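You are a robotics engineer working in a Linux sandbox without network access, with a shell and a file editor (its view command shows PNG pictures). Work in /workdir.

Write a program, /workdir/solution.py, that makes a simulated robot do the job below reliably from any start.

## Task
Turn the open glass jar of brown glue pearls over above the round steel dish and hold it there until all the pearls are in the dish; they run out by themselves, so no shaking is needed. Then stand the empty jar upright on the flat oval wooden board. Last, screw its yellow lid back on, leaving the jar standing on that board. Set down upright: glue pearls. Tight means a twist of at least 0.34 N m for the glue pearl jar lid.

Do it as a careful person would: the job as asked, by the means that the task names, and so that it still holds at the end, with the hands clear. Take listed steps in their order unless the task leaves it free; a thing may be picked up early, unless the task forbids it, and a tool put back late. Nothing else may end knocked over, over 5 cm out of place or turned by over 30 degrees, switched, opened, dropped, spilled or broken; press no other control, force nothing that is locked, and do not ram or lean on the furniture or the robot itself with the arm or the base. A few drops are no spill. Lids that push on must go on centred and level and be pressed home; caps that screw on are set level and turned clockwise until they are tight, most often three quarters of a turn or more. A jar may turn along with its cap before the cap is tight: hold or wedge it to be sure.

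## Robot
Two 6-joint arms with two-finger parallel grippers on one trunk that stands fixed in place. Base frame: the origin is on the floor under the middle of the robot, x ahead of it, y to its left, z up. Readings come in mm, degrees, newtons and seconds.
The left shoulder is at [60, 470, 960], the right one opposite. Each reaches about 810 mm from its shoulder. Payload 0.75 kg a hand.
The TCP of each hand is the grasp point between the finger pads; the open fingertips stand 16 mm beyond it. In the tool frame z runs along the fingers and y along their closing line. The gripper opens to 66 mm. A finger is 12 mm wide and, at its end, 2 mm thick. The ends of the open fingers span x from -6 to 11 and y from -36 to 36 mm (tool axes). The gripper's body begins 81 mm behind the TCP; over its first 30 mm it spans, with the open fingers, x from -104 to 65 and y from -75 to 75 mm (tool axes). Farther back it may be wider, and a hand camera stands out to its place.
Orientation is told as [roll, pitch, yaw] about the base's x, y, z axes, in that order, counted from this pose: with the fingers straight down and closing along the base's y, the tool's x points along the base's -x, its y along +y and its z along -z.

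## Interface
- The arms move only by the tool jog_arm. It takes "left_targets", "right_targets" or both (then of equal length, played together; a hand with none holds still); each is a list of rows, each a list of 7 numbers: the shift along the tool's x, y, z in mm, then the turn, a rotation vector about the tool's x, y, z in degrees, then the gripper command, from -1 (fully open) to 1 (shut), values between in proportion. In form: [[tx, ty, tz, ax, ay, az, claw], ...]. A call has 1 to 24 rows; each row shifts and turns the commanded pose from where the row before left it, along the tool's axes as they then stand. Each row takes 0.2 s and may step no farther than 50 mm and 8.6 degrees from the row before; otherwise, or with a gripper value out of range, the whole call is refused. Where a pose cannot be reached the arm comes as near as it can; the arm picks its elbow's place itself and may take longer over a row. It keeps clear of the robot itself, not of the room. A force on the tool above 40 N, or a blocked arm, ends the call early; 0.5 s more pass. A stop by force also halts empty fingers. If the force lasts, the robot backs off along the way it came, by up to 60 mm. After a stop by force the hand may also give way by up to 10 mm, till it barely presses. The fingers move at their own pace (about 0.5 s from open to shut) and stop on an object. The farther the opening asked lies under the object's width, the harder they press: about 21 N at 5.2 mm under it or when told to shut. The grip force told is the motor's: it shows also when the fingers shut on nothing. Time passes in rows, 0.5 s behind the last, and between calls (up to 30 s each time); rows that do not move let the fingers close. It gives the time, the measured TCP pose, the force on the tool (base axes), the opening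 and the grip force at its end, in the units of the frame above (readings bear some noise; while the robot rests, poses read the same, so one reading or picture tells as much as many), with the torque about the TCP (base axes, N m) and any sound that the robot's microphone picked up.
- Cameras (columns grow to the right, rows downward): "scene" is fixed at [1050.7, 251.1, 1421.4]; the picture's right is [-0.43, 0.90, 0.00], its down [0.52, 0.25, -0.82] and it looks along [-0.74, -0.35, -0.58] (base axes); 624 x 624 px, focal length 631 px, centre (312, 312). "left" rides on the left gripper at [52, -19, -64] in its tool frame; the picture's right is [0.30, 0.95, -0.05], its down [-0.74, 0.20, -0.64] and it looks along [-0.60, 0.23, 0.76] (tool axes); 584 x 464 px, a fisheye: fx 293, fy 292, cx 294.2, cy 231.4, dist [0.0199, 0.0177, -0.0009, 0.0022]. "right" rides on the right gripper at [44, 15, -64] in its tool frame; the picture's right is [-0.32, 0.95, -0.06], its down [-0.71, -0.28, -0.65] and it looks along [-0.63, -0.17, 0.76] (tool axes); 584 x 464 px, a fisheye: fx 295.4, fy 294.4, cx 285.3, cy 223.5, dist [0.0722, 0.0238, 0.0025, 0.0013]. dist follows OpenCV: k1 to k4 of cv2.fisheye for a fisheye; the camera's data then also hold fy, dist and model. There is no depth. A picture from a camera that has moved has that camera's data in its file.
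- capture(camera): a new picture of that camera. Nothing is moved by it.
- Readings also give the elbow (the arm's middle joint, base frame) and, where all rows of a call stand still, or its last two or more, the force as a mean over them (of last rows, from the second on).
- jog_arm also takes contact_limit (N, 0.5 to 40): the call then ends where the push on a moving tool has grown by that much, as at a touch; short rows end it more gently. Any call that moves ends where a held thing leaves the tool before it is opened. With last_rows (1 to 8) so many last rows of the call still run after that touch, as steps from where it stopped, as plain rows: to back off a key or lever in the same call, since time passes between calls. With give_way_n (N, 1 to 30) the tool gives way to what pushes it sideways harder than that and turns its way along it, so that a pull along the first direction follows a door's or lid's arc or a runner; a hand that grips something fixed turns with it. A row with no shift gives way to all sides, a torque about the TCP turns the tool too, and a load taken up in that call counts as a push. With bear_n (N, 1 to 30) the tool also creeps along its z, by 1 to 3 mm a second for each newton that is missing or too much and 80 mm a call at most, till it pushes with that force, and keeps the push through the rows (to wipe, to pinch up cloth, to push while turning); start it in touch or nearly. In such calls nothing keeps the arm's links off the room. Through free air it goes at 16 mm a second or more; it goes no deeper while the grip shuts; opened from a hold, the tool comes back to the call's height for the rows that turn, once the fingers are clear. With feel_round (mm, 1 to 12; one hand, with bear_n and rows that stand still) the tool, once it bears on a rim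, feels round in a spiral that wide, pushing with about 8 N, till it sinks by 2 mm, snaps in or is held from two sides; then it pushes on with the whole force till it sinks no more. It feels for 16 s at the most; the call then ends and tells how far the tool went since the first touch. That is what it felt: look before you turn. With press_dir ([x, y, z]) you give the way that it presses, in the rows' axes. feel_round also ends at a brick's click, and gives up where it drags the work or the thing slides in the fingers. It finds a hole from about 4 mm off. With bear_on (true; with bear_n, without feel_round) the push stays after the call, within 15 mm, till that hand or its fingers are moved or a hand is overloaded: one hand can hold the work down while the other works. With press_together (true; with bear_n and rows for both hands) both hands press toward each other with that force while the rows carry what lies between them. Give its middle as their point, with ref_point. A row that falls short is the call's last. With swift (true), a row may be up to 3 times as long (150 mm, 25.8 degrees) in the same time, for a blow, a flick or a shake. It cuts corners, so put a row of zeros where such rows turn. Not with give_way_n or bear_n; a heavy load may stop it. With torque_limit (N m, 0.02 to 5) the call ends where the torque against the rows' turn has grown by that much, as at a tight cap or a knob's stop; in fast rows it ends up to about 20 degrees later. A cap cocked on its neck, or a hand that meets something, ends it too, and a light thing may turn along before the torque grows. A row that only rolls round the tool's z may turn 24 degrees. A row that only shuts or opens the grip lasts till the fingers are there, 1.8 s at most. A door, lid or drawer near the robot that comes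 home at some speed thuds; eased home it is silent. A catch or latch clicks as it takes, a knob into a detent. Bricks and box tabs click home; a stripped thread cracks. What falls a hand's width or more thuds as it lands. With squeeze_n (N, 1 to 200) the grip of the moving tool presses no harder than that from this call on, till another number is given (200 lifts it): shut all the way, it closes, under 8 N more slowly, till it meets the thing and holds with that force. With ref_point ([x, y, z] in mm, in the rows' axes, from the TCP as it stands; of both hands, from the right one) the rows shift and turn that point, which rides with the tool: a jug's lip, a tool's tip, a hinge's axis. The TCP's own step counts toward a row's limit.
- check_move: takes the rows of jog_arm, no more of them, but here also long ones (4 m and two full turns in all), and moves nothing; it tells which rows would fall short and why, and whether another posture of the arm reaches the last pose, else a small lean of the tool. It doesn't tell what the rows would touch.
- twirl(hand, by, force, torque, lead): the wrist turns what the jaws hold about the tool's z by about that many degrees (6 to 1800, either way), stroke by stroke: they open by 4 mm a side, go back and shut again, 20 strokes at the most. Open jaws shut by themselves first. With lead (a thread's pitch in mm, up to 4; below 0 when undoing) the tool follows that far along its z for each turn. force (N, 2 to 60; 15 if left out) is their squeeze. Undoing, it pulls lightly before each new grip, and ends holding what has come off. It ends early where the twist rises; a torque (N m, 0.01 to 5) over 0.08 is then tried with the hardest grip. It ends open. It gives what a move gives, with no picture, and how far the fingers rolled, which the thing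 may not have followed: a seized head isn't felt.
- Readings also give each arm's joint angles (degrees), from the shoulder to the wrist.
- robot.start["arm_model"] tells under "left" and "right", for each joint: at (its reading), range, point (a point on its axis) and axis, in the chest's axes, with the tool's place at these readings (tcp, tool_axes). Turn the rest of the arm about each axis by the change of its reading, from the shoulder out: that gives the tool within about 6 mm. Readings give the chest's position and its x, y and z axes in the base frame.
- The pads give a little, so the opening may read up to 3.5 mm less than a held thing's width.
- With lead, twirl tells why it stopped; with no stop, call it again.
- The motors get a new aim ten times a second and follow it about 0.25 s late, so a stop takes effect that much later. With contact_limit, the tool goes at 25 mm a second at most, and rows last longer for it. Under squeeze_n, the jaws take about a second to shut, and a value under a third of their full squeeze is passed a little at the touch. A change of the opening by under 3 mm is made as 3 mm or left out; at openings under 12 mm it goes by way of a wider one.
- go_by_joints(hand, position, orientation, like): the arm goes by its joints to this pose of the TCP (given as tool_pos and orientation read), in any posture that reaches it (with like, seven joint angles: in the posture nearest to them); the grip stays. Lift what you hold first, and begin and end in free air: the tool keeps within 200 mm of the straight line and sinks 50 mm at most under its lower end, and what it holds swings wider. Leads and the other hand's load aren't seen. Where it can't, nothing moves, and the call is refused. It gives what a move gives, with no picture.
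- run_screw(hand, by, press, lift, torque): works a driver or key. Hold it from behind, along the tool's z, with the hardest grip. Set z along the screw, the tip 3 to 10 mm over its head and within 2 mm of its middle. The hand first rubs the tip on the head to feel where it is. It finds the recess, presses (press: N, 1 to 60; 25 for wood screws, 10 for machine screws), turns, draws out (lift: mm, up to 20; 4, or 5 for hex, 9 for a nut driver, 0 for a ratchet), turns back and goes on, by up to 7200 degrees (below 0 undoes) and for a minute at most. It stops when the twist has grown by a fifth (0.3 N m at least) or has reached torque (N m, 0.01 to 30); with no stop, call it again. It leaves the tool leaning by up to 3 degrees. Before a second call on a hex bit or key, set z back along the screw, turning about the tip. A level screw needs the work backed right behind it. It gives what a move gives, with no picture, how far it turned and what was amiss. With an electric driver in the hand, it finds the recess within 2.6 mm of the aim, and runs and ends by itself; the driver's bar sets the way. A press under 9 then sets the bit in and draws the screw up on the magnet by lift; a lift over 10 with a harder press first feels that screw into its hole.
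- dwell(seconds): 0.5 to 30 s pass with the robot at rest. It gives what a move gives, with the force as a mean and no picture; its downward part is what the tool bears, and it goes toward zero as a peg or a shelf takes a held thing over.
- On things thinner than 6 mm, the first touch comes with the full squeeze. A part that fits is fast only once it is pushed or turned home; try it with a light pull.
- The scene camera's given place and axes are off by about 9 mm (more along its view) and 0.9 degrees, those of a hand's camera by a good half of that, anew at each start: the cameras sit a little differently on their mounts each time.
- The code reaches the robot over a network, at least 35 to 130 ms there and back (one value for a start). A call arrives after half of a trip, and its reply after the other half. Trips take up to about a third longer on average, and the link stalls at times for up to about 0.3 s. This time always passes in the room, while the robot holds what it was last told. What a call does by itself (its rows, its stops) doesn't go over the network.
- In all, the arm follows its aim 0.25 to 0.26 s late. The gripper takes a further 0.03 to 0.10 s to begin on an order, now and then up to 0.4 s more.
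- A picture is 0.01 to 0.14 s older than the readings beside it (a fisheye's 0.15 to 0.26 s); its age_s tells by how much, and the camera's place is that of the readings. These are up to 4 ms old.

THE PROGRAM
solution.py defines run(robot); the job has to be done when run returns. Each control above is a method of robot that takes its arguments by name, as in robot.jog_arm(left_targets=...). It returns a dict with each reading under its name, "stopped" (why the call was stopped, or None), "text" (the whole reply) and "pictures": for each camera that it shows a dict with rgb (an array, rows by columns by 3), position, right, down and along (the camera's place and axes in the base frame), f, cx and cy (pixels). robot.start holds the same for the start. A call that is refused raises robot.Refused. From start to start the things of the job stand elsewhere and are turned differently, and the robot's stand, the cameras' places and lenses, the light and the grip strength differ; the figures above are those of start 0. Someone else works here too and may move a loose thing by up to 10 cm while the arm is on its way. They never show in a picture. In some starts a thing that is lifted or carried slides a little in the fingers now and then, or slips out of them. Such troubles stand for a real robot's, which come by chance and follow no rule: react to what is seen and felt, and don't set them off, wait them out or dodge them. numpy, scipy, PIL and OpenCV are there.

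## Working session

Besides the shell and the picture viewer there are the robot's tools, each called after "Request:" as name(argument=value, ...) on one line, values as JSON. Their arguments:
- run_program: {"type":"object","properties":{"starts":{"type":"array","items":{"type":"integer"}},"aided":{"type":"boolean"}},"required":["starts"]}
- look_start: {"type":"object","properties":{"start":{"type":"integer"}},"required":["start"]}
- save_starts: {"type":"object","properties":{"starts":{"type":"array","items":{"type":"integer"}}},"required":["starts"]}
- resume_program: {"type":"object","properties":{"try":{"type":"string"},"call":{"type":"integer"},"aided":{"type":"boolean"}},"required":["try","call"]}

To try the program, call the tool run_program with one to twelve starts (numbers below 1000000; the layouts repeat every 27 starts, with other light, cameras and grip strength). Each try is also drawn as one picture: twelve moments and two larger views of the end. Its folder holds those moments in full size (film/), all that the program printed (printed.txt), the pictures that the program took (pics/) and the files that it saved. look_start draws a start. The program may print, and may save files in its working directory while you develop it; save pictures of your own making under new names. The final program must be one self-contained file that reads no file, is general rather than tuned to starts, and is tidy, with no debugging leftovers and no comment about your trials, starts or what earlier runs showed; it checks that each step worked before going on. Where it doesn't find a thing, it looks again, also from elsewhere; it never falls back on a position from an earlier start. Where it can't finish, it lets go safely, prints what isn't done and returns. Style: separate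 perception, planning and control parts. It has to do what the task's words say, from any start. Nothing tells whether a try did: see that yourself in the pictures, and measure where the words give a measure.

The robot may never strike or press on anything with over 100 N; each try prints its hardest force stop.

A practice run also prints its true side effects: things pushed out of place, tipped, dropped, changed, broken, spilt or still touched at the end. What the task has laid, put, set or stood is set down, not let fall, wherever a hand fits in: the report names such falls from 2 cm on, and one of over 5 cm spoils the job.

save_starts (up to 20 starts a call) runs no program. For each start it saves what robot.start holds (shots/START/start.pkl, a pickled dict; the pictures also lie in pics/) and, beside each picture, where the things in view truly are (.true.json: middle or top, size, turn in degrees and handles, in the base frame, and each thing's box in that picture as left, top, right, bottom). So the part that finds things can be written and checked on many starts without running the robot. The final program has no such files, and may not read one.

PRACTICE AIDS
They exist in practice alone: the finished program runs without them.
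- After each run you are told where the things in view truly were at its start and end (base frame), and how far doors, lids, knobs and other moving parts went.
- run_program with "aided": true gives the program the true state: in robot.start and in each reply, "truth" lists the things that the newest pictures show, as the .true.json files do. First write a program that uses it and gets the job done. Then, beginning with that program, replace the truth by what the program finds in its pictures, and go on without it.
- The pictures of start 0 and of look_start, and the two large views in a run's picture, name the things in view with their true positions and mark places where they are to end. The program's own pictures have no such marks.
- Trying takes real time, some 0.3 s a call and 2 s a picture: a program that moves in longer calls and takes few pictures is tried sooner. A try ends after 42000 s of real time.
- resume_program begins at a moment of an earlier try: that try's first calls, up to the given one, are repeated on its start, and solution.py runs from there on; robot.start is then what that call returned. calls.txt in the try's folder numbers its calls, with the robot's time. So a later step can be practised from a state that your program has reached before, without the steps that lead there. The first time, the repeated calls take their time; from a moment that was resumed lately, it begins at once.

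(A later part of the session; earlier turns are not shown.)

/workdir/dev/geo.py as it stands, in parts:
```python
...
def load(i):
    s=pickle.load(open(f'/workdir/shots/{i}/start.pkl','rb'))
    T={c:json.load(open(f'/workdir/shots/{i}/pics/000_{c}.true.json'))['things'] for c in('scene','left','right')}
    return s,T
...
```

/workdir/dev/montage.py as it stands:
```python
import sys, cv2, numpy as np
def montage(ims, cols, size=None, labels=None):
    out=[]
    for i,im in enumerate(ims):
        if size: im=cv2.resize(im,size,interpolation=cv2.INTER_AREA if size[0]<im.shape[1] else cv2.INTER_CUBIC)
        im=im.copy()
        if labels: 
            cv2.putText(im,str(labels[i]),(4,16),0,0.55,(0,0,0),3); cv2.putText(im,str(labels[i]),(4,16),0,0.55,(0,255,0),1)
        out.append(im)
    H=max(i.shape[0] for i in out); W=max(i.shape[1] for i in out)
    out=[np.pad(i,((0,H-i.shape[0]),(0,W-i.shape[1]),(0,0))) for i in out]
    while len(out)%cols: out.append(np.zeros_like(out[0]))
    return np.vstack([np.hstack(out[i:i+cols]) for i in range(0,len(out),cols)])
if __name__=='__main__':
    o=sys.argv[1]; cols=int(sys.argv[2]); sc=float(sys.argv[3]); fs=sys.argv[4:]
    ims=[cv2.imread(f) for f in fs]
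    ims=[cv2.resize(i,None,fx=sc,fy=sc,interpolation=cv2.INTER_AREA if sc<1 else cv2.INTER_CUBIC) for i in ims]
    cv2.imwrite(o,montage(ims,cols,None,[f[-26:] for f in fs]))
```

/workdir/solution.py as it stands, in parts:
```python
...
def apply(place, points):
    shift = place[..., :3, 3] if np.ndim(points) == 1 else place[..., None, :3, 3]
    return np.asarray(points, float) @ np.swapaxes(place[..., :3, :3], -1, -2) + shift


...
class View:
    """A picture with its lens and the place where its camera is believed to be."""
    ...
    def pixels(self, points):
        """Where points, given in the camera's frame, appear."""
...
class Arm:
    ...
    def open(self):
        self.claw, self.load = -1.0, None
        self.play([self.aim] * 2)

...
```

Request:
run_program(starts=[1001,1002,1003,1004,1005,1006,1007,1008,1009,1010,1011,1012], aided=false)

```text
start 1001: the program ran to its end; ended at 247 s after 194 calls; force stops 0; side effects: none; picture: runs/041_start1001/film.png
truly, at the start (base frame, mm): glue pearl jar middle [436.0, -104.0, 842.0], turned -97.0 degrees; screw dish middle [477.0, -255.0, 811.0], turned -63.0 degrees; oval beech plaque middle [347.0, 20.0, 804.0], turned 92.0 degrees; glue pearl jar lid middle [459.0, 175.0, 800.0], turned 2.0 degrees; turner wax stick middle [520.0, -55.0, 803.0], turned 97.0 degrees; crepe rubber cleaning stick middle [579.0, 200.0, 810.0], turned 65.0 degrees
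truly, at the end (base frame, mm): glue pearl jar middle [350.0, 19.0, 864.0], turned -94.0 degrees; screw dish middle [477.0, -255.0, 811.0], turned -63.0 degrees; oval beech plaque middle [348.0, 20.0, 804.0], turned 92.0 degrees; glue pearl jar lid middle [350.0, 19.0, 909.0], turned -172.0 degrees; crepe rubber cleaning stick middle [579.0, 200.0, 810.0], turned 65.0 degrees; turner wax stick middle [520.0, -55.0, 803.0], turned 97.0 degrees

start 1002: the program ran to its end; ended at 280 s after 227 calls; force stops 0; side effects: none; picture: runs/041_start1002/film.png
truly, at the start (base frame, mm): glue pearl jar middle [353.0, -141.0, 840.0], turned -137.0 degrees; screw dish middle [634.0, -245.0, 809.0], turned 67.0 degrees; oval beech plaque middle [505.0, 99.0, 802.0], turned -10.0 degrees; glue pearl jar lid middle [432.0, 208.0, 799.0], turned -9.0 degrees; turner wax stick middle [621.0, 32.0, 801.0], turned 83.0 degrees
truly, at the end (base frame, mm): glue pearl jar middle [501.0, 104.0, 862.0], turned -150.0 degrees; screw dish middle [634.0, -245.0, 809.0], turned 67.0 degrees; oval beech plaque middle [505.0, 99.0, 802.0], turned -10.0 degrees; glue pearl jar lid middle [501.0, 104.0, 907.0], turned 101.0 degrees; crepe rubber cleaning stick middle [601.0, 268.0, 809.0], turned 76.0 degrees

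start 1003: the program ran to its end; ended at 287 s after 233 calls; force stops 0; side effects: none; picture: runs/041_start1003/film.png
truly, at the start (base frame, mm): glue pearl jar middle [364.0, -142.0, 845.0], turned -58.0 degrees; screw dish middle [451.0, -288.0, 814.0], turned 64.0 degrees; oval beech plaque middle [356.0, 17.0, 807.0], turned -5.0 degrees; glue pearl jar lid middle [440.0, 216.0, 804.0], turned -7.0 degrees; turner wax stick middle [521.0, -3.0, 806.0], turned 33.0 degrees; crepe rubber cleaning stick middle [602.0, 233.0, 814.0], turned 120.0 degrees
truly, at the end (base frame, mm): glue pearl jar middle [361.0, 20.0, 867.0], turned -64.0 degrees; screw dish middle [451.0, -288.0, 814.0], turned 64.0 degrees; oval beech plaque middle [357.0, 17.0, 807.0], turned -5.0 degrees; glue pearl jar lid middle [361.0, 20.0, 912.0], turned -168.0 degrees; crepe rubber cleaning stick middle [602.0, 233.0, 814.0], turned 120.0 degrees; turner wax stick middle [521.0, -3.0, 806.0], turned 33.0 degrees

start 1004: the program ran to its end; ended at 242 s after 198 calls; force stops 0; side effects: none; picture: runs/041_start1004/film.png
truly, at the start (base frame, mm): glue pearl jar middle [324.0, -60.0, 839.0], turned 17.0 degrees; screw dish middle [382.0, -206.0, 808.0], turned -169.0 degrees; oval beech plaque middle [356.0, 83.0, 801.0], turned 18.0 degrees; glue pearl jar lid middle [450.0, 259.0, 798.0], turned -4.0 degrees; turner wax stick middle [517.0, -30.0, 800.0], turned 111.0 degrees; crepe rubber cleaning stick middle [588.0, 325.0, 808.0], turned 88.0 degrees
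truly, at the end (base frame, mm): glue pearl jar middle [361.0, 84.0, 861.0], turned 20.0 degrees; screw dish middle [382.0, -206.0, 808.0], turned -169.0 degrees; oval beech plaque middle [357.0, 83.0, 801.0], turned 18.0 degrees; glue pearl jar lid middle [361.0, 84.0, 906.0], turned -25.0 degrees; crepe rubber cleaning stick middle [588.0, 325.0, 808.0], turned 88.0 degrees; turner wax stick middle [517.0, -30.0, 800.0], turned 111.0 degrees

start 1005: the program ran to its end; ended at 300 s after 221 calls; force stops 0; side effects: none; picture: runs/041_start1005/film.png
truly, at the start (base frame, mm): glue pearl jar middle [482.0, -83.0, 852.0], turned -173.0 degrees; screw dish middle [384.0, -219.0, 821.0], turned -150.0 degrees; oval beech plaque middle [407.0, 131.0, 814.0], turned 19.0 degrees; glue pearl jar lid middle [442.0, 259.0, 810.0], turned -65.0 degrees; turner wax stick middle [544.0, 74.0, 813.0], turned 74.0 degrees; crepe rubber cleaning stick middle [561.0, 340.0, 820.0], turned 125.0 degrees
truly, at the end (base frame, mm): glue pearl jar middle [407.0, 134.0, 874.0], turned -160.0 degrees; screw dish middle [367.0, -236.0, 821.0], turned -147.0 degrees; oval beech plaque middle [407.0, 131.0, 814.0], turned 19.0 degrees; glue pearl jar lid middle [407.0, 134.0, 919.0], turned 75.0 degrees; crepe rubber cleaning stick middle [561.0, 340.0, 820.0], turned 125.0 degrees; turner wax stick middle [544.0, 74.0, 813.0], turned 74.0 degrees
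Trouble: stopped in row 9 (right hand): the held thing left the tool; the commanded pose is now the measured one

start 1006: the program ran to its end; ended at 311 s after 271 calls; force stops 0; side effects: none; picture: runs/041_start1006/film.png
truly, at the start (base frame, mm): glue pearl jar middle [459.0, 80.0, 840.0], turned 87.0 degrees; screw dish middle [369.0, 245.0, 809.0], turned -12.0 degrees; oval beech plaque middle [506.0, -81.0, 802.0], turned -75.0 degrees; turner wax stick middle [344.0, 59.0, 801.0], turned -135.0 degrees; crepe rubber cleaning stick middle [416.0, -237.0, 808.0], turned -132.0 degrees; glue pearl jar lid middle [532.0, -264.0, 798.0], turned -168.0 degrees
truly, at the end (base frame, mm): glue pearl jar middle [508.0, -87.0, 862.0], turned 87.0 degrees; screw dish middle [368.0, 245.0, 809.0], turned -12.0 degrees; oval beech plaque middle [507.0, -81.0, 802.0], turned -74.0 degrees; crepe rubber cleaning stick middle [416.0, -237.0, 808.0], turned -132.0 degrees; glue pearl jar lid middle [508.0, -87.0, 907.0], turned -56.0 degrees; turner wax stick middle [344.0, 59.0, 801.0], turned -135.0 degrees

start 1007: the program ran to its end; ended at 273 s after 215 calls; force stops 0; side effects: none; picture: runs/041_start1007/film.png
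truly, at the start (base frame, mm): glue pearl jar middle [386.0, -62.0, 849.0], turned 111.0 degrees; screw dish middle [488.0, -311.0, 818.0], turned 51.0 degrees; oval beech plaque middle [515.0, 48.0, 811.0], turned -41.0 degrees; glue pearl jar lid middle [479.0, 196.0, 807.0], turned 40.0 degrees; turner wax stick middle [597.0, -103.0, 810.0], turned 128.0 degrees
truly, at the end (base frame, mm): glue pearl jar middle [507.0, 61.0, 871.0], turned 97.0 degrees; screw dish middle [488.0, -311.0, 818.0], turned 51.0 degrees; oval beech plaque middle [515.0, 48.0, 811.0], turned -41.0 degrees; glue pearl jar lid middle [507.0, 61.0, 916.0], turned 121.0 degrees; turner wax stick middle [597.0, -103.0, 810.0], turned 128.0 degrees; crepe rubber cleaning stick middle [639.0, 137.0, 817.0], turned 104.0 degrees

start 1008: the program ran to its end; ended at 250 s after 192 calls; force stops 0; side effects: none; picture: runs/041_start1008/film.png
truly, at the start (base frame, mm): glue pearl jar middle [258.0, -8.0, 858.0], turned 175.0 degrees; screw dish middle [367.0, -134.0, 827.0], turned -110.0 degrees; oval beech plaque middle [280.0, 128.0, 820.0], turned -176.0 degrees; glue pearl jar lid middle [412.0, 305.0, 817.0], turned 54.0 degrees; crepe rubber cleaning stick middle [497.0, 326.0, 827.0], turned 137.0 degrees; turner wax stick middle [484.0, 38.0, 819.0], turned 118.0 degrees
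truly, at the end (base frame, mm): glue pearl jar middle [282.0, 130.0, 880.0], turned 169.0 degrees; screw dish middle [367.0, -134.0, 827.0], turned -110.0 degrees; oval beech plaque middle [280.0, 128.0, 820.0], turned -176.0 degrees; glue pearl jar lid middle [282.0, 130.0, 925.0], turned -145.0 degrees; crepe rubber cleaning stick middle [497.0, 326.0, 827.0], turned 137.0 degrees; turner wax stick middle [484.0, 38.0, 819.0], turned 118.0 degrees

start 1009: the program ran to its end; ended at 287 s after 222 calls; force stops 0; side effects: none; picture: runs/041_start1009/film.png
truly, at the start (base frame, mm): glue pearl jar middle [499.0, 156.0, 842.0], turned 29.0 degrees; screw dish middle [337.0, 169.0, 811.0], turned 82.0 degrees; oval beech plaque middle [510.0, -68.0, 804.0], turned 164.0 degrees; turner wax stick middle [380.0, 3.0, 803.0], turned -136.0 degrees; crepe rubber cleaning stick middle [383.0, -266.0, 811.0], turned -98.0 degrees; glue pearl jar lid middle [500.0, -221.0, 801.0], turned -155.0 degrees
truly, at the end (base frame, mm): glue pearl jar middle [508.0, -63.0, 864.0], turned 12.0 degrees; screw dish middle [337.0, 169.0, 811.0], turned 82.0 degrees; oval beech plaque middle [511.0, -66.0, 804.0], turned 164.0 degrees; crepe rubber cleaning stick middle [383.0, -266.0, 811.0], turned -98.0 degrees; glue pearl jar lid middle [508.0, -63.0, 909.0], turned -73.0 degrees; turner wax stick middle [380.0, 3.0, 803.0], turned -136.0 degrees

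start 1010: the program ran to its end; ended at 408 s after 212 calls; force stops 0; side effects: pearl jar tipped; screw dish was pushed out of place; picture: runs/041_start1010/film.png
truly, at the start (base frame, mm): glue pearl jar middle [330.0, -224.0, 852.0], turned -53.0 degrees; screw dish middle [545.0, -254.0, 821.0], turned 75.0 degrees; oval beech plaque middle [439.0, 73.0, 814.0], turned -109.0 degrees; glue pearl jar lid middle [400.0, 236.0, 811.0], turned 5.0 degrees; turner wax stick middle [503.0, -51.0, 813.0], turned 26.0 degrees; crepe rubber cleaning stick middle [530.0, 261.0, 821.0], turned 127.0 degrees
truly, at the end (base frame, mm): glue pearl jar middle [473.0, -197.0, 839.0], turned -161.0 degrees; oval beech plaque middle [439.0, 73.0, 814.0], turned -109.0 degrees; glue pearl jar lid middle [400.0, 236.0, 811.0], turned 5.0 degrees; crepe rubber cleaning stick middle [530.0, 261.0, 821.0], turned 127.0 degrees; turner wax stick middle [503.0, -51.0, 813.0], turned 26.0 degrees
Trouble: stopped in row 12 (right hand): the held thing left the tool; the commanded pose is now the measured one
Trouble: stopped in row 9 (right hand): the held thing left the tool; the commanded pose is now the measured one
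Trouble: not found: jar
Trouble: not found: jar
Trouble: not found: jar
Trouble: not found: jar
Trouble: not found: jar
Not done: jar poured out, jar seen empty, jar on the board, lid screwed tight, last check

start 1011: the program ran to its end; ended at 310 s after 240 calls; force stops 0; side effects: none; picture: runs/041_start1011/film.png
truly, at the start (base frame, mm): glue pearl jar middle [475.0, 152.0, 851.0], turned 170.0 degrees; screw dish middle [348.0, 175.0, 820.0], turned 161.0 degrees; oval beech plaque middle [467.0, -22.0, 813.0], turned 144.0 degrees; turner wax stick middle [361.0, -15.0, 812.0], turned -72.0 degrees; crepe rubber cleaning stick middle [370.0, -306.0, 819.0], turned -80.0 degrees; glue pearl jar lid middle [518.0, -237.0, 809.0], turned -132.0 degrees
truly, at the end (base frame, mm): glue pearl jar middle [467.0, -19.0, 873.0], turned 160.0 degrees; screw dish middle [348.0, 175.0, 820.0], turned 161.0 degrees; oval beech plaque middle [468.0, -21.0, 813.0], turned 144.0 degrees; crepe rubber cleaning stick middle [370.0, -306.0, 819.0], turned -80.0 degrees; glue pearl jar lid middle [467.0, -19.0, 918.0], turned -21.0 degrees; turner wax stick middle [361.0, -15.0, 812.0], turned -72.0 degrees
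Trouble: stopped in row 6 (left hand): the held thing left the tool; the commanded pose is now the measured one

start 1012: the program ran to its end; ended at 290 s after 228 calls; force stops 0; side effects: none; picture: runs/041_start1012/film.png
truly, at the start (base frame, mm): glue pearl jar middle [444.0, -268.0, 852.0], turned 38.0 degrees; screw dish middle [652.0, -251.0, 821.0], turned 41.0 degrees; oval beech plaque middle [508.0, 71.0, 814.0], turned 113.0 degrees; glue pearl jar lid middle [498.0, 219.0, 810.0], turned 15.0 degrees
truly, at the end (base frame, mm): glue pearl jar middle [507.0, 76.0, 874.0], turned 58.0 degrees; screw dish middle [652.0, -251.0, 821.0], turned 41.0 degrees; oval beech plaque middle [509.0, 71.0, 814.0], turned 113.0 degrees; glue pearl jar lid middle [507.0, 76.0, 919.0], turned 112.0 degrees; crepe rubber cleaning stick middle [645.0, 150.0, 820.0], turned 137.0 degrees
```

View /workdir/runs/041_start1010/film.png

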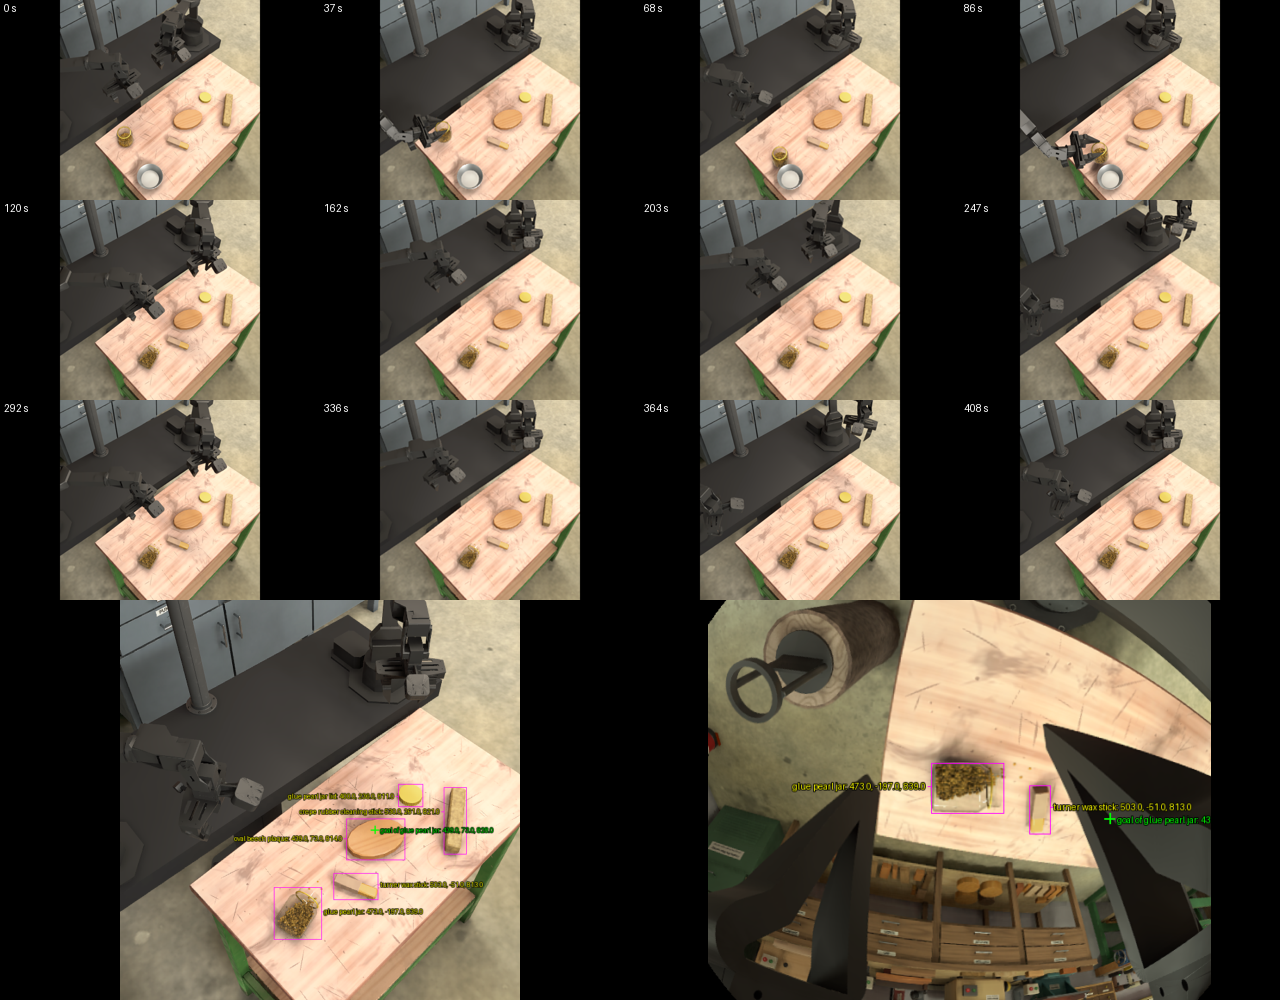

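View /workdir/runs/041_start1012/film.png

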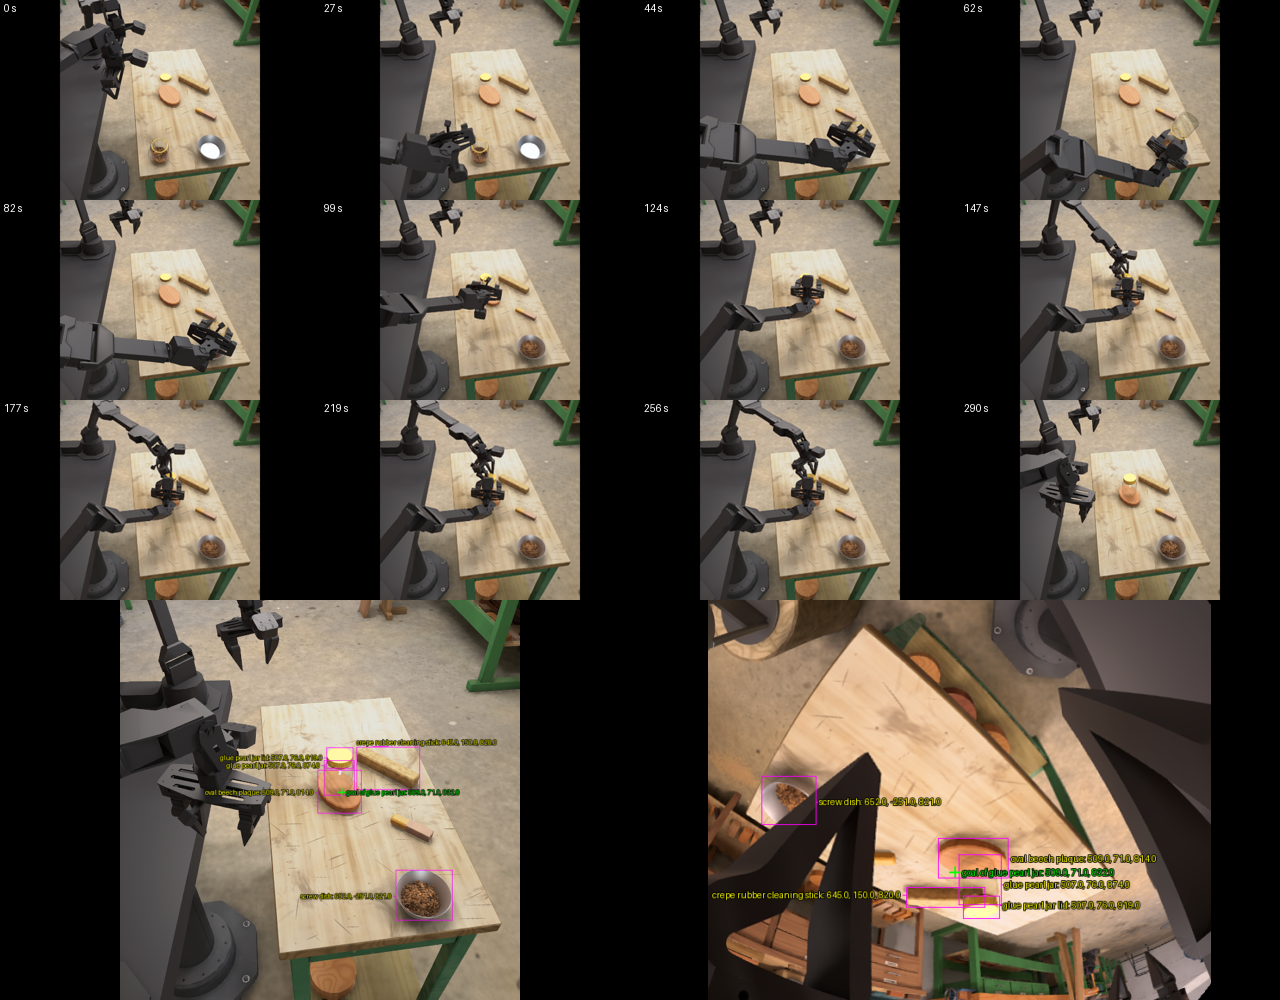

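```bash
cd /workdir/runs; ls 041_start1010; sed -n 15,26p 041_start1010/calls.txt | cut -c1-140; grep -n "left the tool" 041_start*/calls.txt | cut -c1-100
```

```text
calls.txt
film
film.png
pics
printed.txt
solution.py
15 33.4 s capture
16 35.0 s jog_arm
17 35.1 s capture
18 37.2 s jog_arm
19 37.3 s capture
20 37.6 s capture
21 41.7 s jog_arm
22 43.3 s dwell
23 44.3 s jog_arm
24 45.9 s jog_arm
25 48.4 s jog_arm
26 49.8 s jog_arm
```

Request:
run_program(starts=[1013,1014,1015,1016,1017,1018,1019,1020,1021,1022,1023,1024], aided=false)

```text
start 1013: the program ran to its end; ended at 257 s after 206 calls; force stops 0; side effects: none; picture: runs/042_start1013/film.png
truly, at the start (base frame, mm): glue pearl jar middle [351.0, -5.0, 842.0], turned -173.0 degrees; screw dish middle [638.0, -186.0, 811.0], turned -119.0 degrees; oval beech plaque middle [444.0, 91.0, 804.0], turned 86.0 degrees; glue pearl jar lid middle [422.0, 228.0, 801.0], turned -17.0 degrees
truly, at the end (base frame, mm): glue pearl jar middle [448.0, 90.0, 864.0], turned -178.0 degrees; screw dish middle [638.0, -186.0, 811.0], turned -119.0 degrees; oval beech plaque middle [445.0, 90.0, 804.0], turned 86.0 degrees; glue pearl jar lid middle [448.0, 90.0, 909.0], turned -31.0 degrees; crepe rubber cleaning stick middle [614.0, 310.0, 811.0], turned 96.0 degrees

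start 1014: the program ran to its end; ended at 336 s after 267 calls; force stops 0; side effects: none; picture: runs/042_start1014/film.png
truly, at the start (base frame, mm): glue pearl jar middle [380.0, -167.0, 855.0], turned 69.0 degrees; screw dish middle [547.0, -187.0, 824.0], turned -22.0 degrees; oval beech plaque middle [412.0, 81.0, 817.0], turned 45.0 degrees; glue pearl jar lid middle [432.0, 312.0, 813.0], turned -45.0 degrees; turner wax stick middle [579.0, 70.0, 816.0], turned 49.0 degrees
truly, at the end (base frame, mm): glue pearl jar middle [416.0, 82.0, 877.0], turned 67.0 degrees; screw dish middle [568.0, -191.0, 824.0], turned -23.0 degrees; oval beech plaque middle [413.0, 80.0, 817.0], turned 45.0 degrees; glue pearl jar lid middle [416.0, 82.0, 922.0], turned 122.0 degrees; crepe rubber cleaning stick middle [602.0, 362.0, 823.0], turned 106.0 degrees; turner wax stick middle [579.0, 70.0, 816.0], turned 49.0 degrees
Trouble: stopped in row 9 (right hand): the held thing left the tool; the commanded pose is now the measured one

start 1015: the program ran to its end; ended at 241 s after 184 calls; force stops 0; side effects: none; picture: runs/042_start1015/film.png
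truly, at the start (base frame, mm): glue pearl jar middle [339.0, -21.0, 844.0], turned 86.0 degrees; screw dish middle [309.0, -176.0, 813.0], turned -34.0 degrees; oval beech plaque middle [350.0, 95.0, 806.0], turned 10.0 degrees; glue pearl jar lid middle [400.0, 207.0, 802.0], turned 5.0 degrees; turner wax stick middle [508.0, -5.0, 805.0], turned 29.0 degrees; crepe rubber cleaning stick middle [548.0, 341.0, 812.0], turned 33.0 degrees
truly, at the end (base frame, mm): glue pearl jar middle [349.0, 103.0, 866.0], turned 79.0 degrees; screw dish middle [309.0, -176.0, 813.0], turned -34.0 degrees; oval beech plaque middle [351.0, 95.0, 806.0], turned 10.0 degrees; glue pearl jar lid middle [349.0, 103.0, 911.0], turned 8.0 degrees; crepe rubber cleaning stick middle [548.0, 341.0, 812.0], turned 33.0 degrees; turner wax stick middle [508.0, -5.0, 805.0], turned 29.0 degrees

start 1016: the program ran to its end; ended at 326 s after 260 calls; force stops 0; side effects: none; picture: runs/042_start1016/film.png
truly, at the start (base frame, mm): glue pearl jar middle [405.0, -7.0, 840.0], turned -70.0 degrees; screw dish middle [382.0, -143.0, 809.0], turned -91.0 degrees; oval beech plaque middle [309.0, 127.0, 802.0], turned -6.0 degrees; glue pearl jar lid middle [414.0, 222.0, 799.0], turned 46.0 degrees; turner wax stick middle [509.0, -6.0, 801.0], turned 98.0 degrees
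truly, at the end (base frame, mm): glue pearl jar middle [314.0, 128.0, 862.0], turned -99.0 degrees; screw dish middle [379.0, -143.0, 809.0], turned -91.0 degrees; oval beech plaque middle [309.0, 127.0, 802.0], turned -6.0 degrees; glue pearl jar lid middle [314.0, 128.0, 907.0], turned -146.0 degrees; crepe rubber cleaning stick middle [558.0, 343.0, 809.0], turned 65.0 degrees; turner wax stick middle [509.0, -6.0, 801.0], turned 98.0 degrees
Trouble: stopped in row 5 (right hand): the held thing left the tool; the commanded pose is now the measured one

start 1017: the program ran to its end; ended at 272 s after 200 calls; force stops 0; side effects: none; picture: runs/042_start1017/film.png
truly, at the start (base frame, mm): glue pearl jar middle [426.0, -84.0, 841.0], turned -100.0 degrees; screw dish middle [530.0, -266.0, 810.0], turned -48.0 degrees; oval beech plaque middle [378.0, 85.0, 803.0], turned -169.0 degrees; glue pearl jar lid middle [426.0, 228.0, 799.0], turned -59.0 degrees; turner wax stick middle [540.0, -129.0, 802.0], turned 90.0 degrees; crepe rubber cleaning stick middle [531.0, 215.0, 809.0], turned 79.0 degrees
truly, at the end (base frame, mm): glue pearl jar middle [378.0, 87.0, 863.0], turned -106.0 degrees; screw dish middle [530.0, -266.0, 810.0], turned -48.0 degrees; oval beech plaque middle [378.0, 85.0, 803.0], turned -169.0 degrees; glue pearl jar lid middle [378.0, 87.0, 908.0], turned 101.0 degrees; crepe rubber cleaning stick middle [531.0, 215.0, 809.0], turned 79.0 degrees; turner wax stick middle [540.0, -129.0, 802.0], turned 90.0 degrees

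start 1018: the program ran to its end; ended at 409 s after 326 calls; force stops 0; side effects: none; picture: runs/042_start1018/film.png
truly, at the start (base frame, mm): glue pearl jar middle [355.0, -163.0, 843.0], turned -131.0 degrees; screw dish middle [531.0, -179.0, 812.0], turned 11.0 degrees; oval beech plaque middle [440.0, 81.0, 805.0], turned -31.0 degrees; glue pearl jar lid middle [496.0, 217.0, 801.0], turned 20.0 degrees; turner wax stick middle [571.0, 29.0, 804.0], turned 85.0 degrees
truly, at the end (base frame, mm): glue pearl jar middle [443.0, 85.0, 865.0], turned -147.0 degrees; screw dish middle [531.0, -179.0, 812.0], turned 11.0 degrees; oval beech plaque middle [441.0, 81.0, 805.0], turned -31.0 degrees; glue pearl jar lid middle [443.0, 85.0, 910.0], turned 131.0 degrees; crepe rubber cleaning stick middle [625.0, 218.0, 811.0], turned 62.0 degrees; turner wax stick middle [571.0, 29.0, 804.0], turned 85.0 degrees
Trouble: stopped in row 6 (right hand): the held thing left the tool; the commanded pose is now the measured one
Trouble: stopped in row 6 (right hand): the held thing left the tool; the commanded pose is now the measured one
Trouble: stopped in row 5 (right hand): the held thing left the tool; the commanded pose is now the measured one

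start 1019: the program ran to its end; ended at 298 s after 240 calls; force stops 0; side effects: none; picture: runs/042_start1019/film.png
truly, at the start (base frame, mm): glue pearl jar middle [415.0, -340.0, 852.0], turned -103.0 degrees; screw dish middle [550.0, -351.0, 821.0], turned 19.0 degrees; oval beech plaque middle [403.0, 29.0, 814.0], turned -9.0 degrees; turner wax stick middle [587.0, -199.0, 813.0], turned 108.0 degrees; glue pearl jar lid middle [431.0, 156.0, 810.0], turned -14.0 degrees
truly, at the end (base frame, mm): glue pearl jar middle [405.0, 30.0, 874.0], turned -83.0 degrees; screw dish middle [550.0, -351.0, 821.0], turned 19.0 degrees; oval beech plaque middle [403.0, 29.0, 814.0], turned -9.0 degrees; glue pearl jar lid middle [405.0, 30.0, 919.0], turned 117.0 degrees; turner wax stick middle [587.0, -199.0, 813.0], turned 108.0 degrees; crepe rubber cleaning stick middle [609.0, 60.0, 820.0], turned 79.0 degrees

start 1020: the program ran to its end; ended at 313 s after 258 calls; force stops 0; side effects: none; picture: runs/042_start1020/film.png
truly, at the start (base frame, mm): glue pearl jar middle [462.0, 72.0, 851.0], turned 98.0 degrees; screw dish middle [527.0, 209.0, 820.0], turned 13.0 degrees; oval beech plaque middle [563.0, -93.0, 813.0], turned 31.0 degrees; turner wax stick middle [373.0, 85.0, 812.0], turned -108.0 degrees; crepe rubber cleaning stick middle [389.0, -223.0, 820.0], turned -51.0 degrees; glue pearl jar lid middle [555.0, -289.0, 810.0], turned -174.0 degrees
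truly, at the end (base frame, mm): glue pearl jar middle [554.0, -93.0, 873.0], turned 101.0 degrees; screw dish middle [527.0, 209.0, 820.0], turned 13.0 degrees; oval beech plaque middle [564.0, -93.0, 813.0], turned 31.0 degrees; crepe rubber cleaning stick middle [389.0, -223.0, 820.0], turned -51.0 degrees; turner wax stick middle [373.0, 85.0, 812.0], turned -108.0 degrees; glue pearl jar lid middle [554.0, -93.0, 918.0], turned -48.0 degrees

start 1021: the program ran to its end; ended at 272 s after 206 calls; force stops 0; side effects: none; picture: runs/042_start1021/film.png
truly, at the start (base frame, mm): glue pearl jar middle [334.0, 23.0, 857.0], turned -48.0 degrees; screw dish middle [337.0, -140.0, 826.0], turned -52.0 degrees; oval beech plaque middle [383.0, 178.0, 819.0], turned 22.0 degrees; glue pearl jar lid middle [424.0, 293.0, 815.0], turned -29.0 degrees; turner wax stick middle [582.0, 131.0, 818.0], turned 61.0 degrees
truly, at the end (base frame, mm): glue pearl jar middle [387.0, 177.0, 879.0], turned -82.0 degrees; screw dish middle [337.0, -140.0, 826.0], turned -52.0 degrees; oval beech plaque middle [384.0, 177.0, 819.0], turned 22.0 degrees; glue pearl jar lid middle [387.0, 177.0, 924.0], turned 156.0 degrees; turner wax stick middle [582.0, 131.0, 818.0], turned 61.0 degrees; crepe rubber cleaning stick middle [593.0, 421.0, 825.0], turned 94.0 degrees

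start 1022: the program ran to its end; ended at 296 s after 239 calls; force stops 0; side effects: none; picture: runs/042_start1022/film.png
truly, at the start (base frame, mm): glue pearl jar middle [539.0, -76.0, 850.0], turned -20.0 degrees; screw dish middle [560.0, -238.0, 819.0], turned -98.0 degrees; oval beech plaque middle [493.0, 83.0, 812.0], turned 74.0 degrees; glue pearl jar lid middle [441.0, 229.0, 809.0], turned -38.0 degrees
truly, at the end (base frame, mm): glue pearl jar middle [495.0, 88.0, 872.0], turned -25.0 degrees; screw dish middle [561.0, -238.0, 819.0], turned -98.0 degrees; oval beech plaque middle [493.0, 82.0, 812.0], turned 74.0 degrees; glue pearl jar lid middle [495.0, 88.0, 917.0], turned 74.0 degrees; crepe rubber cleaning stick middle [645.0, 275.0, 819.0], turned 64.0 degrees

start 1023: the program ran to its end; ended at 277 s after 216 calls; force stops 0; side effects: none; picture: runs/042_start1023/film.png
truly, at the start (base frame, mm): glue pearl jar middle [352.0, -158.0, 842.0], turned -37.0 degrees; screw dish middle [596.0, -208.0, 811.0], turned 96.0 degrees; oval beech plaque middle [494.0, 28.0, 804.0], turned -85.0 degrees; glue pearl jar lid middle [471.0, 182.0, 800.0], turned -28.0 degrees
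truly, at the end (base frame, mm): glue pearl jar middle [495.0, 39.0, 864.0], turned -36.0 degrees; screw dish middle [596.0, -208.0, 811.0], turned 96.0 degrees; oval beech plaque middle [494.0, 28.0, 804.0], turned -85.0 degrees; glue pearl jar lid middle [495.0, 39.0, 909.0], turned 57.0 degrees; crepe rubber cleaning stick middle [653.0, 248.0, 810.0], turned 111.0 degrees

start 1024: the program ran to its end; ended at 247 s after 193 calls; force stops 0; side effects: none; picture: runs/042_start1024/film.png
truly, at the start (base frame, mm): glue pearl jar middle [452.0, -61.0, 848.0], turned 83.0 degrees; screw dish middle [521.0, -241.0, 817.0], turned -126.0 degrees; oval beech plaque middle [402.0, 129.0, 810.0], turned -34.0 degrees; glue pearl jar lid middle [463.0, 240.0, 807.0], turned -44.0 degrees; turner wax stick middle [577.0, -9.0, 809.0], turned 113.0 degrees
truly, at the end (base frame, mm): glue pearl jar middle [404.0, 131.0, 870.0], turned 84.0 degrees; screw dish middle [521.0, -241.0, 817.0], turned -126.0 degrees; oval beech plaque middle [403.0, 129.0, 810.0], turned -34.0 degrees; glue pearl jar lid middle [404.0, 131.0, 915.0], turned 142.0 degrees; crepe rubber cleaning stick middle [589.0, 336.0, 817.0], turned 110.0 degrees; turner wax stick middle [577.0, -9.0, 809.0], turned 113.0 degrees
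```

```bash
cd /workdir/dev; ls ../runs/042_start1024/pics | tail -6; python3 - <<'E'
from lib import *
T={1013:((448,90,864),(638,-186,811)),1014:((416,82,877),(568,-191,824)),1015:((349,103,866),(309,-176,813)),1016:((314,128,862),(379,-143,809)),1017:((378,87,863),(530,-266,810)),1018:((443,85,865),(531,-179,812)),1019:((405,30,874),(550,-351,821)),1020:((554,-93,873),(527,209,820)),1021:((387,177,879),(337,-140,826)),1022:((495,88,872),(561,-238,819)),1023:((495,39,864),(596,-208,811)),1024:((404,131,870),(521,-241,817))}
ims=[];lab=[]
for s,P in T.items():
    f=sorted(glob.glob(f'/workdir/runs/042_start{s}/pics/*scene.png'))[-1]; im=cv2.imread(f); j=json.load(open(f[:-4]+'.json')); v=View(dict(j,rgb=im[...,::-1]))
    for p in P:
        c=v.pixels(apply(inv(v.place),np.array(p,float))).astype(int); r=55
        ims.append(cv2.resize(np.pad(im,((r,r),(r,r),(0,0)))[c[1]:c[1]+2*r,c[0]:c[0]+2*r],(290,290),interpolation=cv2.INTER_CUBIC)); lab.append(str(s))
cv2.imwrite('../tmp/m.jpg',montage(ims,6,None,lab))
E
md5sum ../solution.py ../runs/042_start1024/solution.py; ls /workdir
```

```text
218_scene.json
218_scene.png
219_left.json
219_left.png
220_right.json
220_right.png
d005ae8afd1e59404a64caa6911f70ab  ../solution.py
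d005ae8afd1e59404a64caa6911f70ab  ../runs/042_start1024/solution.py
dev
pics
runs
shots
solution.py
start0
tmp
```

View /workdir/tmp/m.jpg

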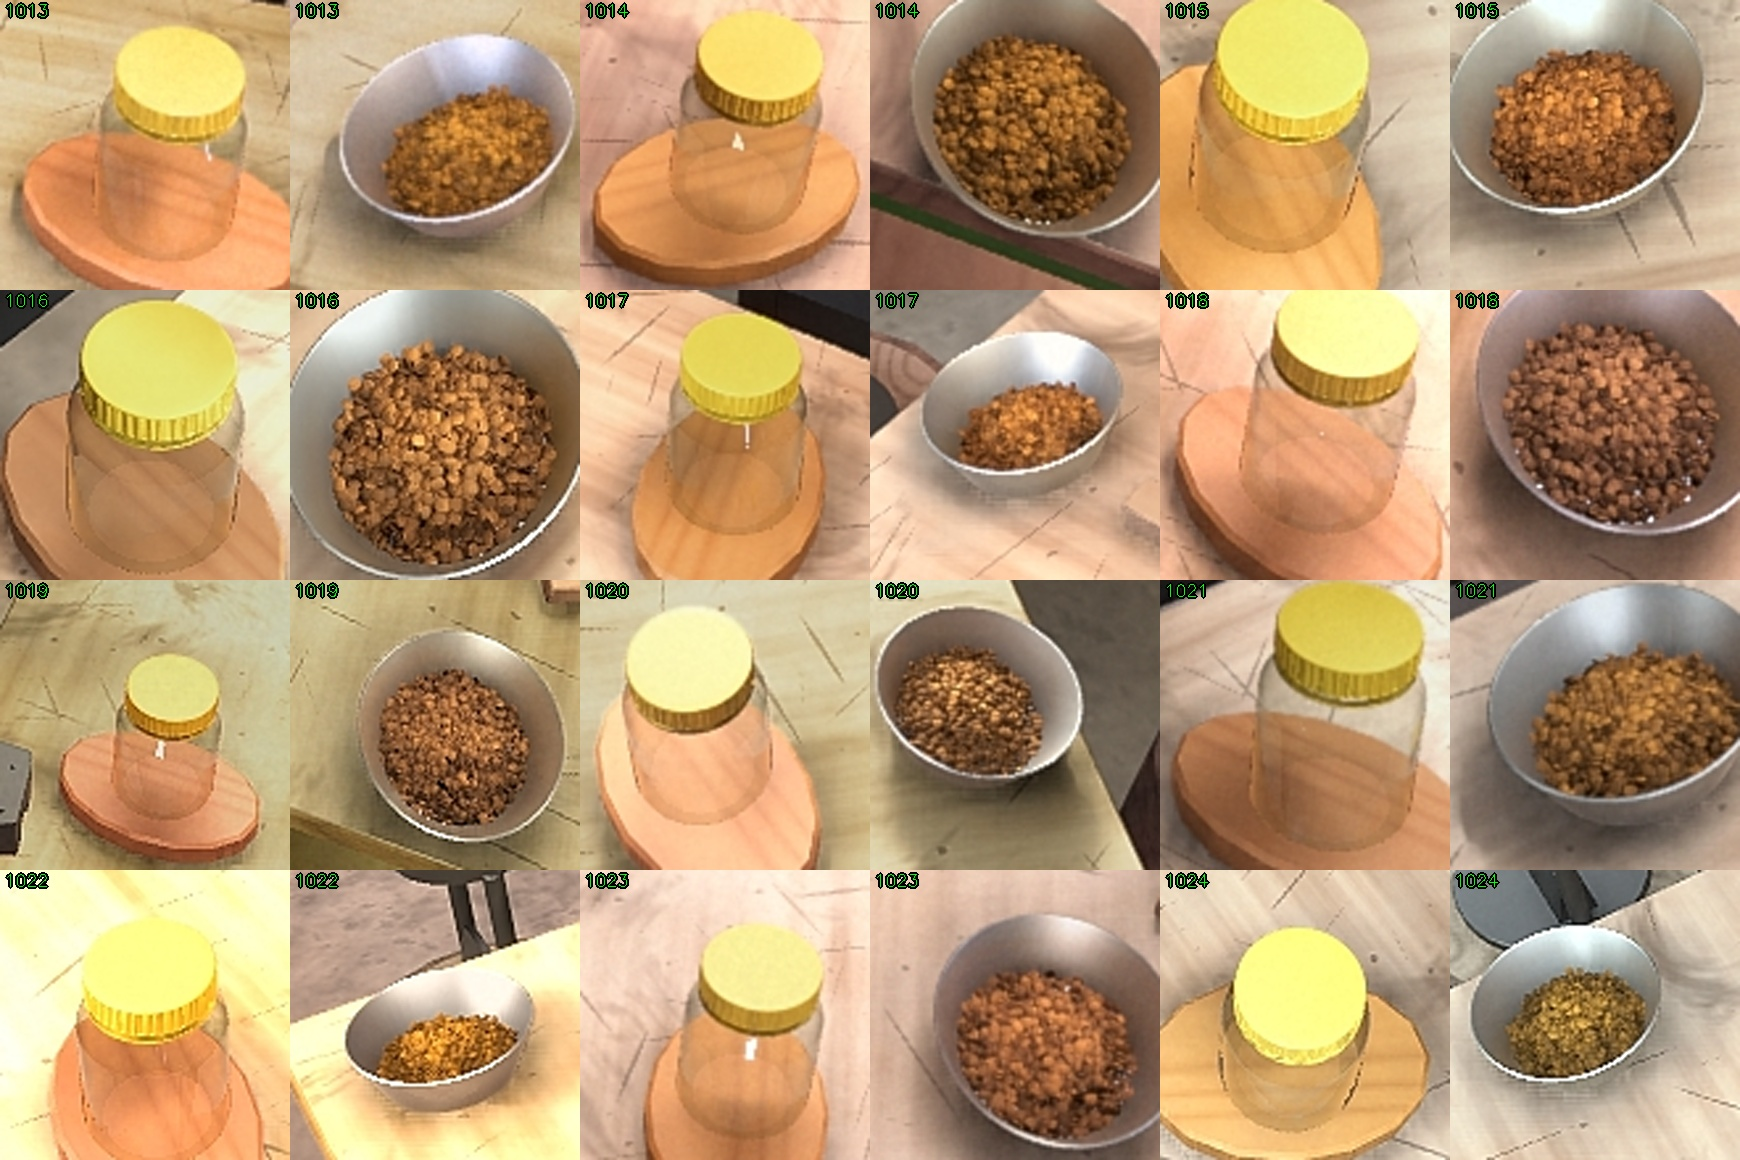

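Request:
run_program(starts=[1025,1026,1027], aided=false)

```text
start 1025: the program ran to its end; ended at 256 s after 188 calls; force stops 0; side effects: none; picture: runs/043_start1025/film.png
truly, at the start (base frame, mm): glue pearl jar middle [272.0, -76.0, 849.0], turned -16.0 degrees; screw dish middle [521.0, -302.0, 818.0], turned 89.0 degrees; oval beech plaque middle [348.0, 67.0, 811.0], turned 140.0 degrees; glue pearl jar lid middle [461.0, 181.0, 807.0], turned 46.0 degrees; turner wax stick middle [565.0, -41.0, 810.0], turned 93.0 degrees; crepe rubber cleaning stick middle [583.0, 180.0, 817.0], turned 122.0 degrees
truly, at the end (base frame, mm): glue pearl jar middle [346.0, 68.0, 871.0], turned -23.0 degrees; screw dish middle [521.0, -302.0, 818.0], turned 89.0 degrees; oval beech plaque middle [348.0, 67.0, 811.0], turned 140.0 degrees; glue pearl jar lid middle [346.0, 68.0, 916.0], turned -150.0 degrees; crepe rubber cleaning stick middle [583.0, 180.0, 817.0], turned 122.0 degrees; turner wax stick middle [565.0, -41.0, 810.0], turned 93.0 degrees

start 1026: the program ran to its end; ended at 311 s after 236 calls; force stops 0; side effects: none; picture: runs/043_start1026/film.png
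truly, at the start (base frame, mm): glue pearl jar middle [410.0, -47.0, 853.0], turned -23.0 degrees; screw dish middle [639.0, -199.0, 822.0], turned 100.0 degrees; oval beech plaque middle [561.0, 28.0, 815.0], turned 80.0 degrees; glue pearl jar lid middle [525.0, 217.0, 811.0], turned -51.0 degrees
truly, at the end (base frame, mm): glue pearl jar middle [566.0, 46.0, 875.0], turned -47.0 degrees; screw dish middle [639.0, -199.0, 822.0], turned 100.0 degrees; oval beech plaque middle [562.0, 29.0, 815.0], turned 80.0 degrees; glue pearl jar lid middle [566.0, 46.0, 920.0], turned 9.0 degrees

start 1027: the program ran to its end; ended at 297 s after 258 calls; force stops 0; side effects: none; picture: runs/043_start1027/film.png
truly, at the start (base frame, mm): glue pearl jar middle [336.0, -169.0, 847.0], turned 7.0 degrees; screw dish middle [458.0, -232.0, 816.0], turned 113.0 degrees; oval beech plaque middle [453.0, 75.0, 809.0], turned 111.0 degrees; glue pearl jar lid middle [418.0, 257.0, 805.0], turned -52.0 degrees; turner wax stick middle [566.0, -13.0, 808.0], turned 142.0 degrees
truly, at the end (base frame, mm): glue pearl jar middle [454.0, 79.0, 869.0], turned -2.0 degrees; screw dish middle [458.0, -232.0, 816.0], turned 113.0 degrees; oval beech plaque middle [453.0, 75.0, 809.0], turned 111.0 degrees; glue pearl jar lid middle [454.0, 79.0, 914.0], turned 61.0 degrees; crepe rubber cleaning stick middle [625.0, 268.0, 815.0], turned 96.0 degrees; turner wax stick middle [566.0, -13.0, 808.0], turned 142.0 degrees
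```

```bash
cd /workdir/dev; python3 - <<'E'
from lib import *
T={1001:((350,19,864),(477,-255,811)),1002:((501,104,862),(634,-245,809)),1003:((361,20,867),(451,-288,814)),1004:((361,84,861),(382,-206,808)),1005:((407,134,874),(367,-236,821)),1006:((508,-87,862),(368,245,809)),1007:((507,61,871),(488,-311,818)),1008:((282,130,880),(367,-134,827)),1009:((508,-63,864),(337,169,811)),1011:((467,-19,873),(348,175,820)),1025:((346,68,871),(521,-302,818)),1026:((566,46,875),(639,-199,822)),1027:((454,79,869),(458,-232,816))}
ims=[];lab=[]
for s,P in T.items():
    f=sorted(glob.glob(f'/workdir/runs/04?_start{s}/pics/*scene.png'))[-1]; im=cv2.imread(f); j=json.load(open(f[:-4]+'.json')); v=View(dict(j,rgb=im[...,::-1]))
    for p in P:
        c=v.pixels(apply(inv(v.place),np.array(p,float))).astype(int); r=58
        ims.append(cv2.resize(np.pad(im,((r,r),(r,r),(0,0)))[c[1]:c[1]+2*r,c[0]:c[0]+2*r],(215,215),interpolation=cv2.INTER_CUBIC)); lab.append(str(s))
cv2.imwrite('../tmp/m.jpg',montage(ims,8,None,lab))
E
md5sum ../solution.py
```

```text
d005ae8afd1e59404a64caa6911f70ab  ../solution.py
```

View /workdir/tmp/m.jpg

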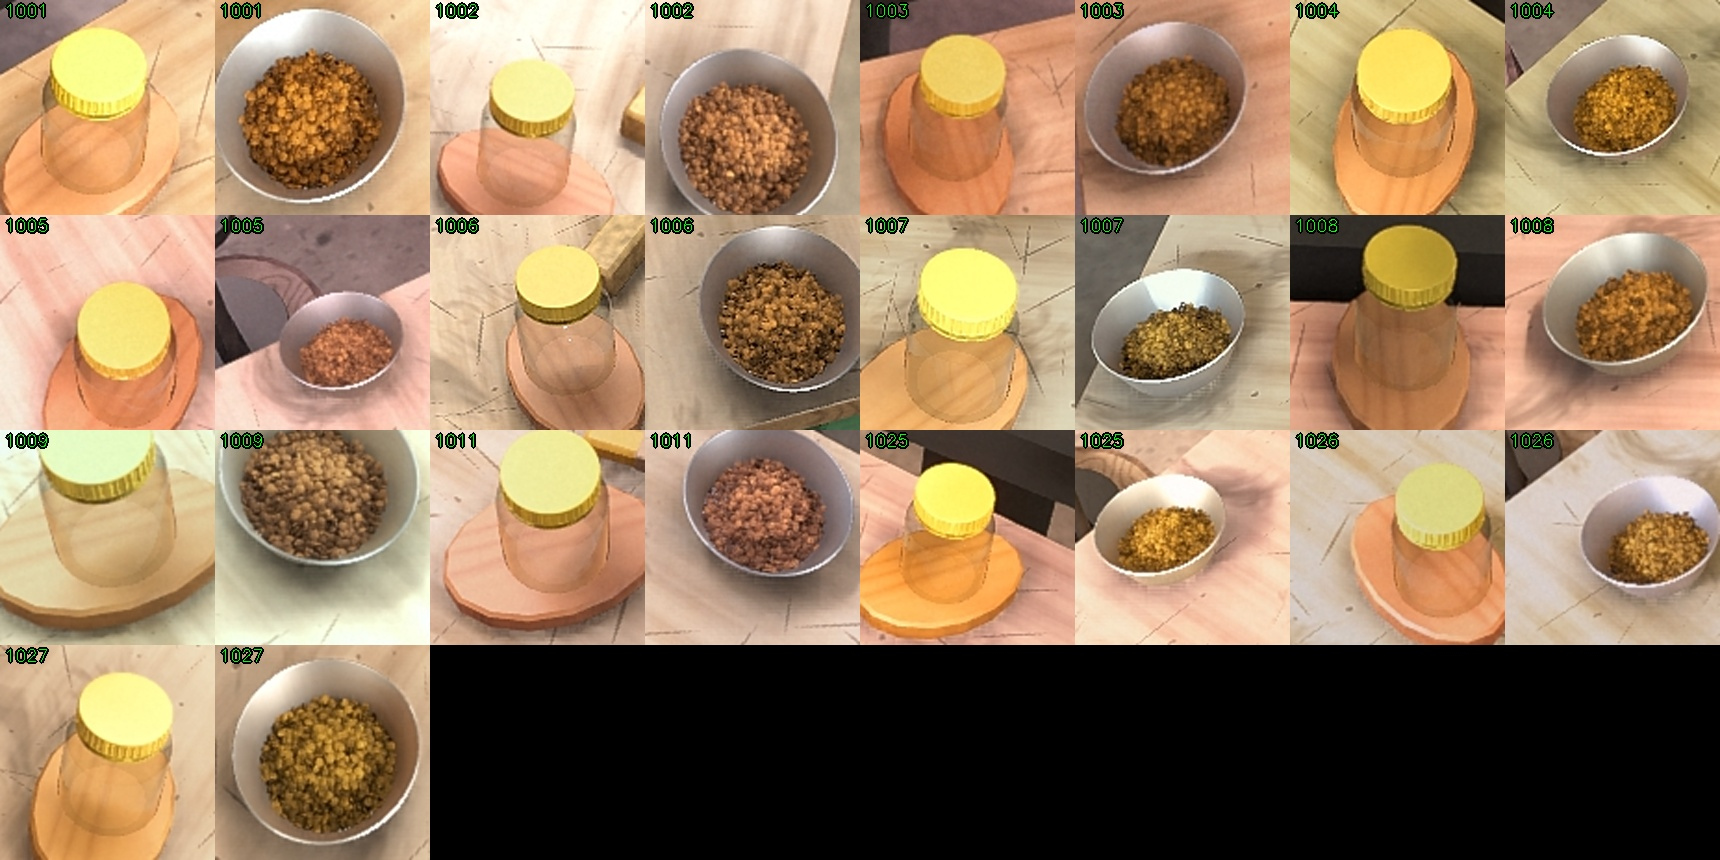

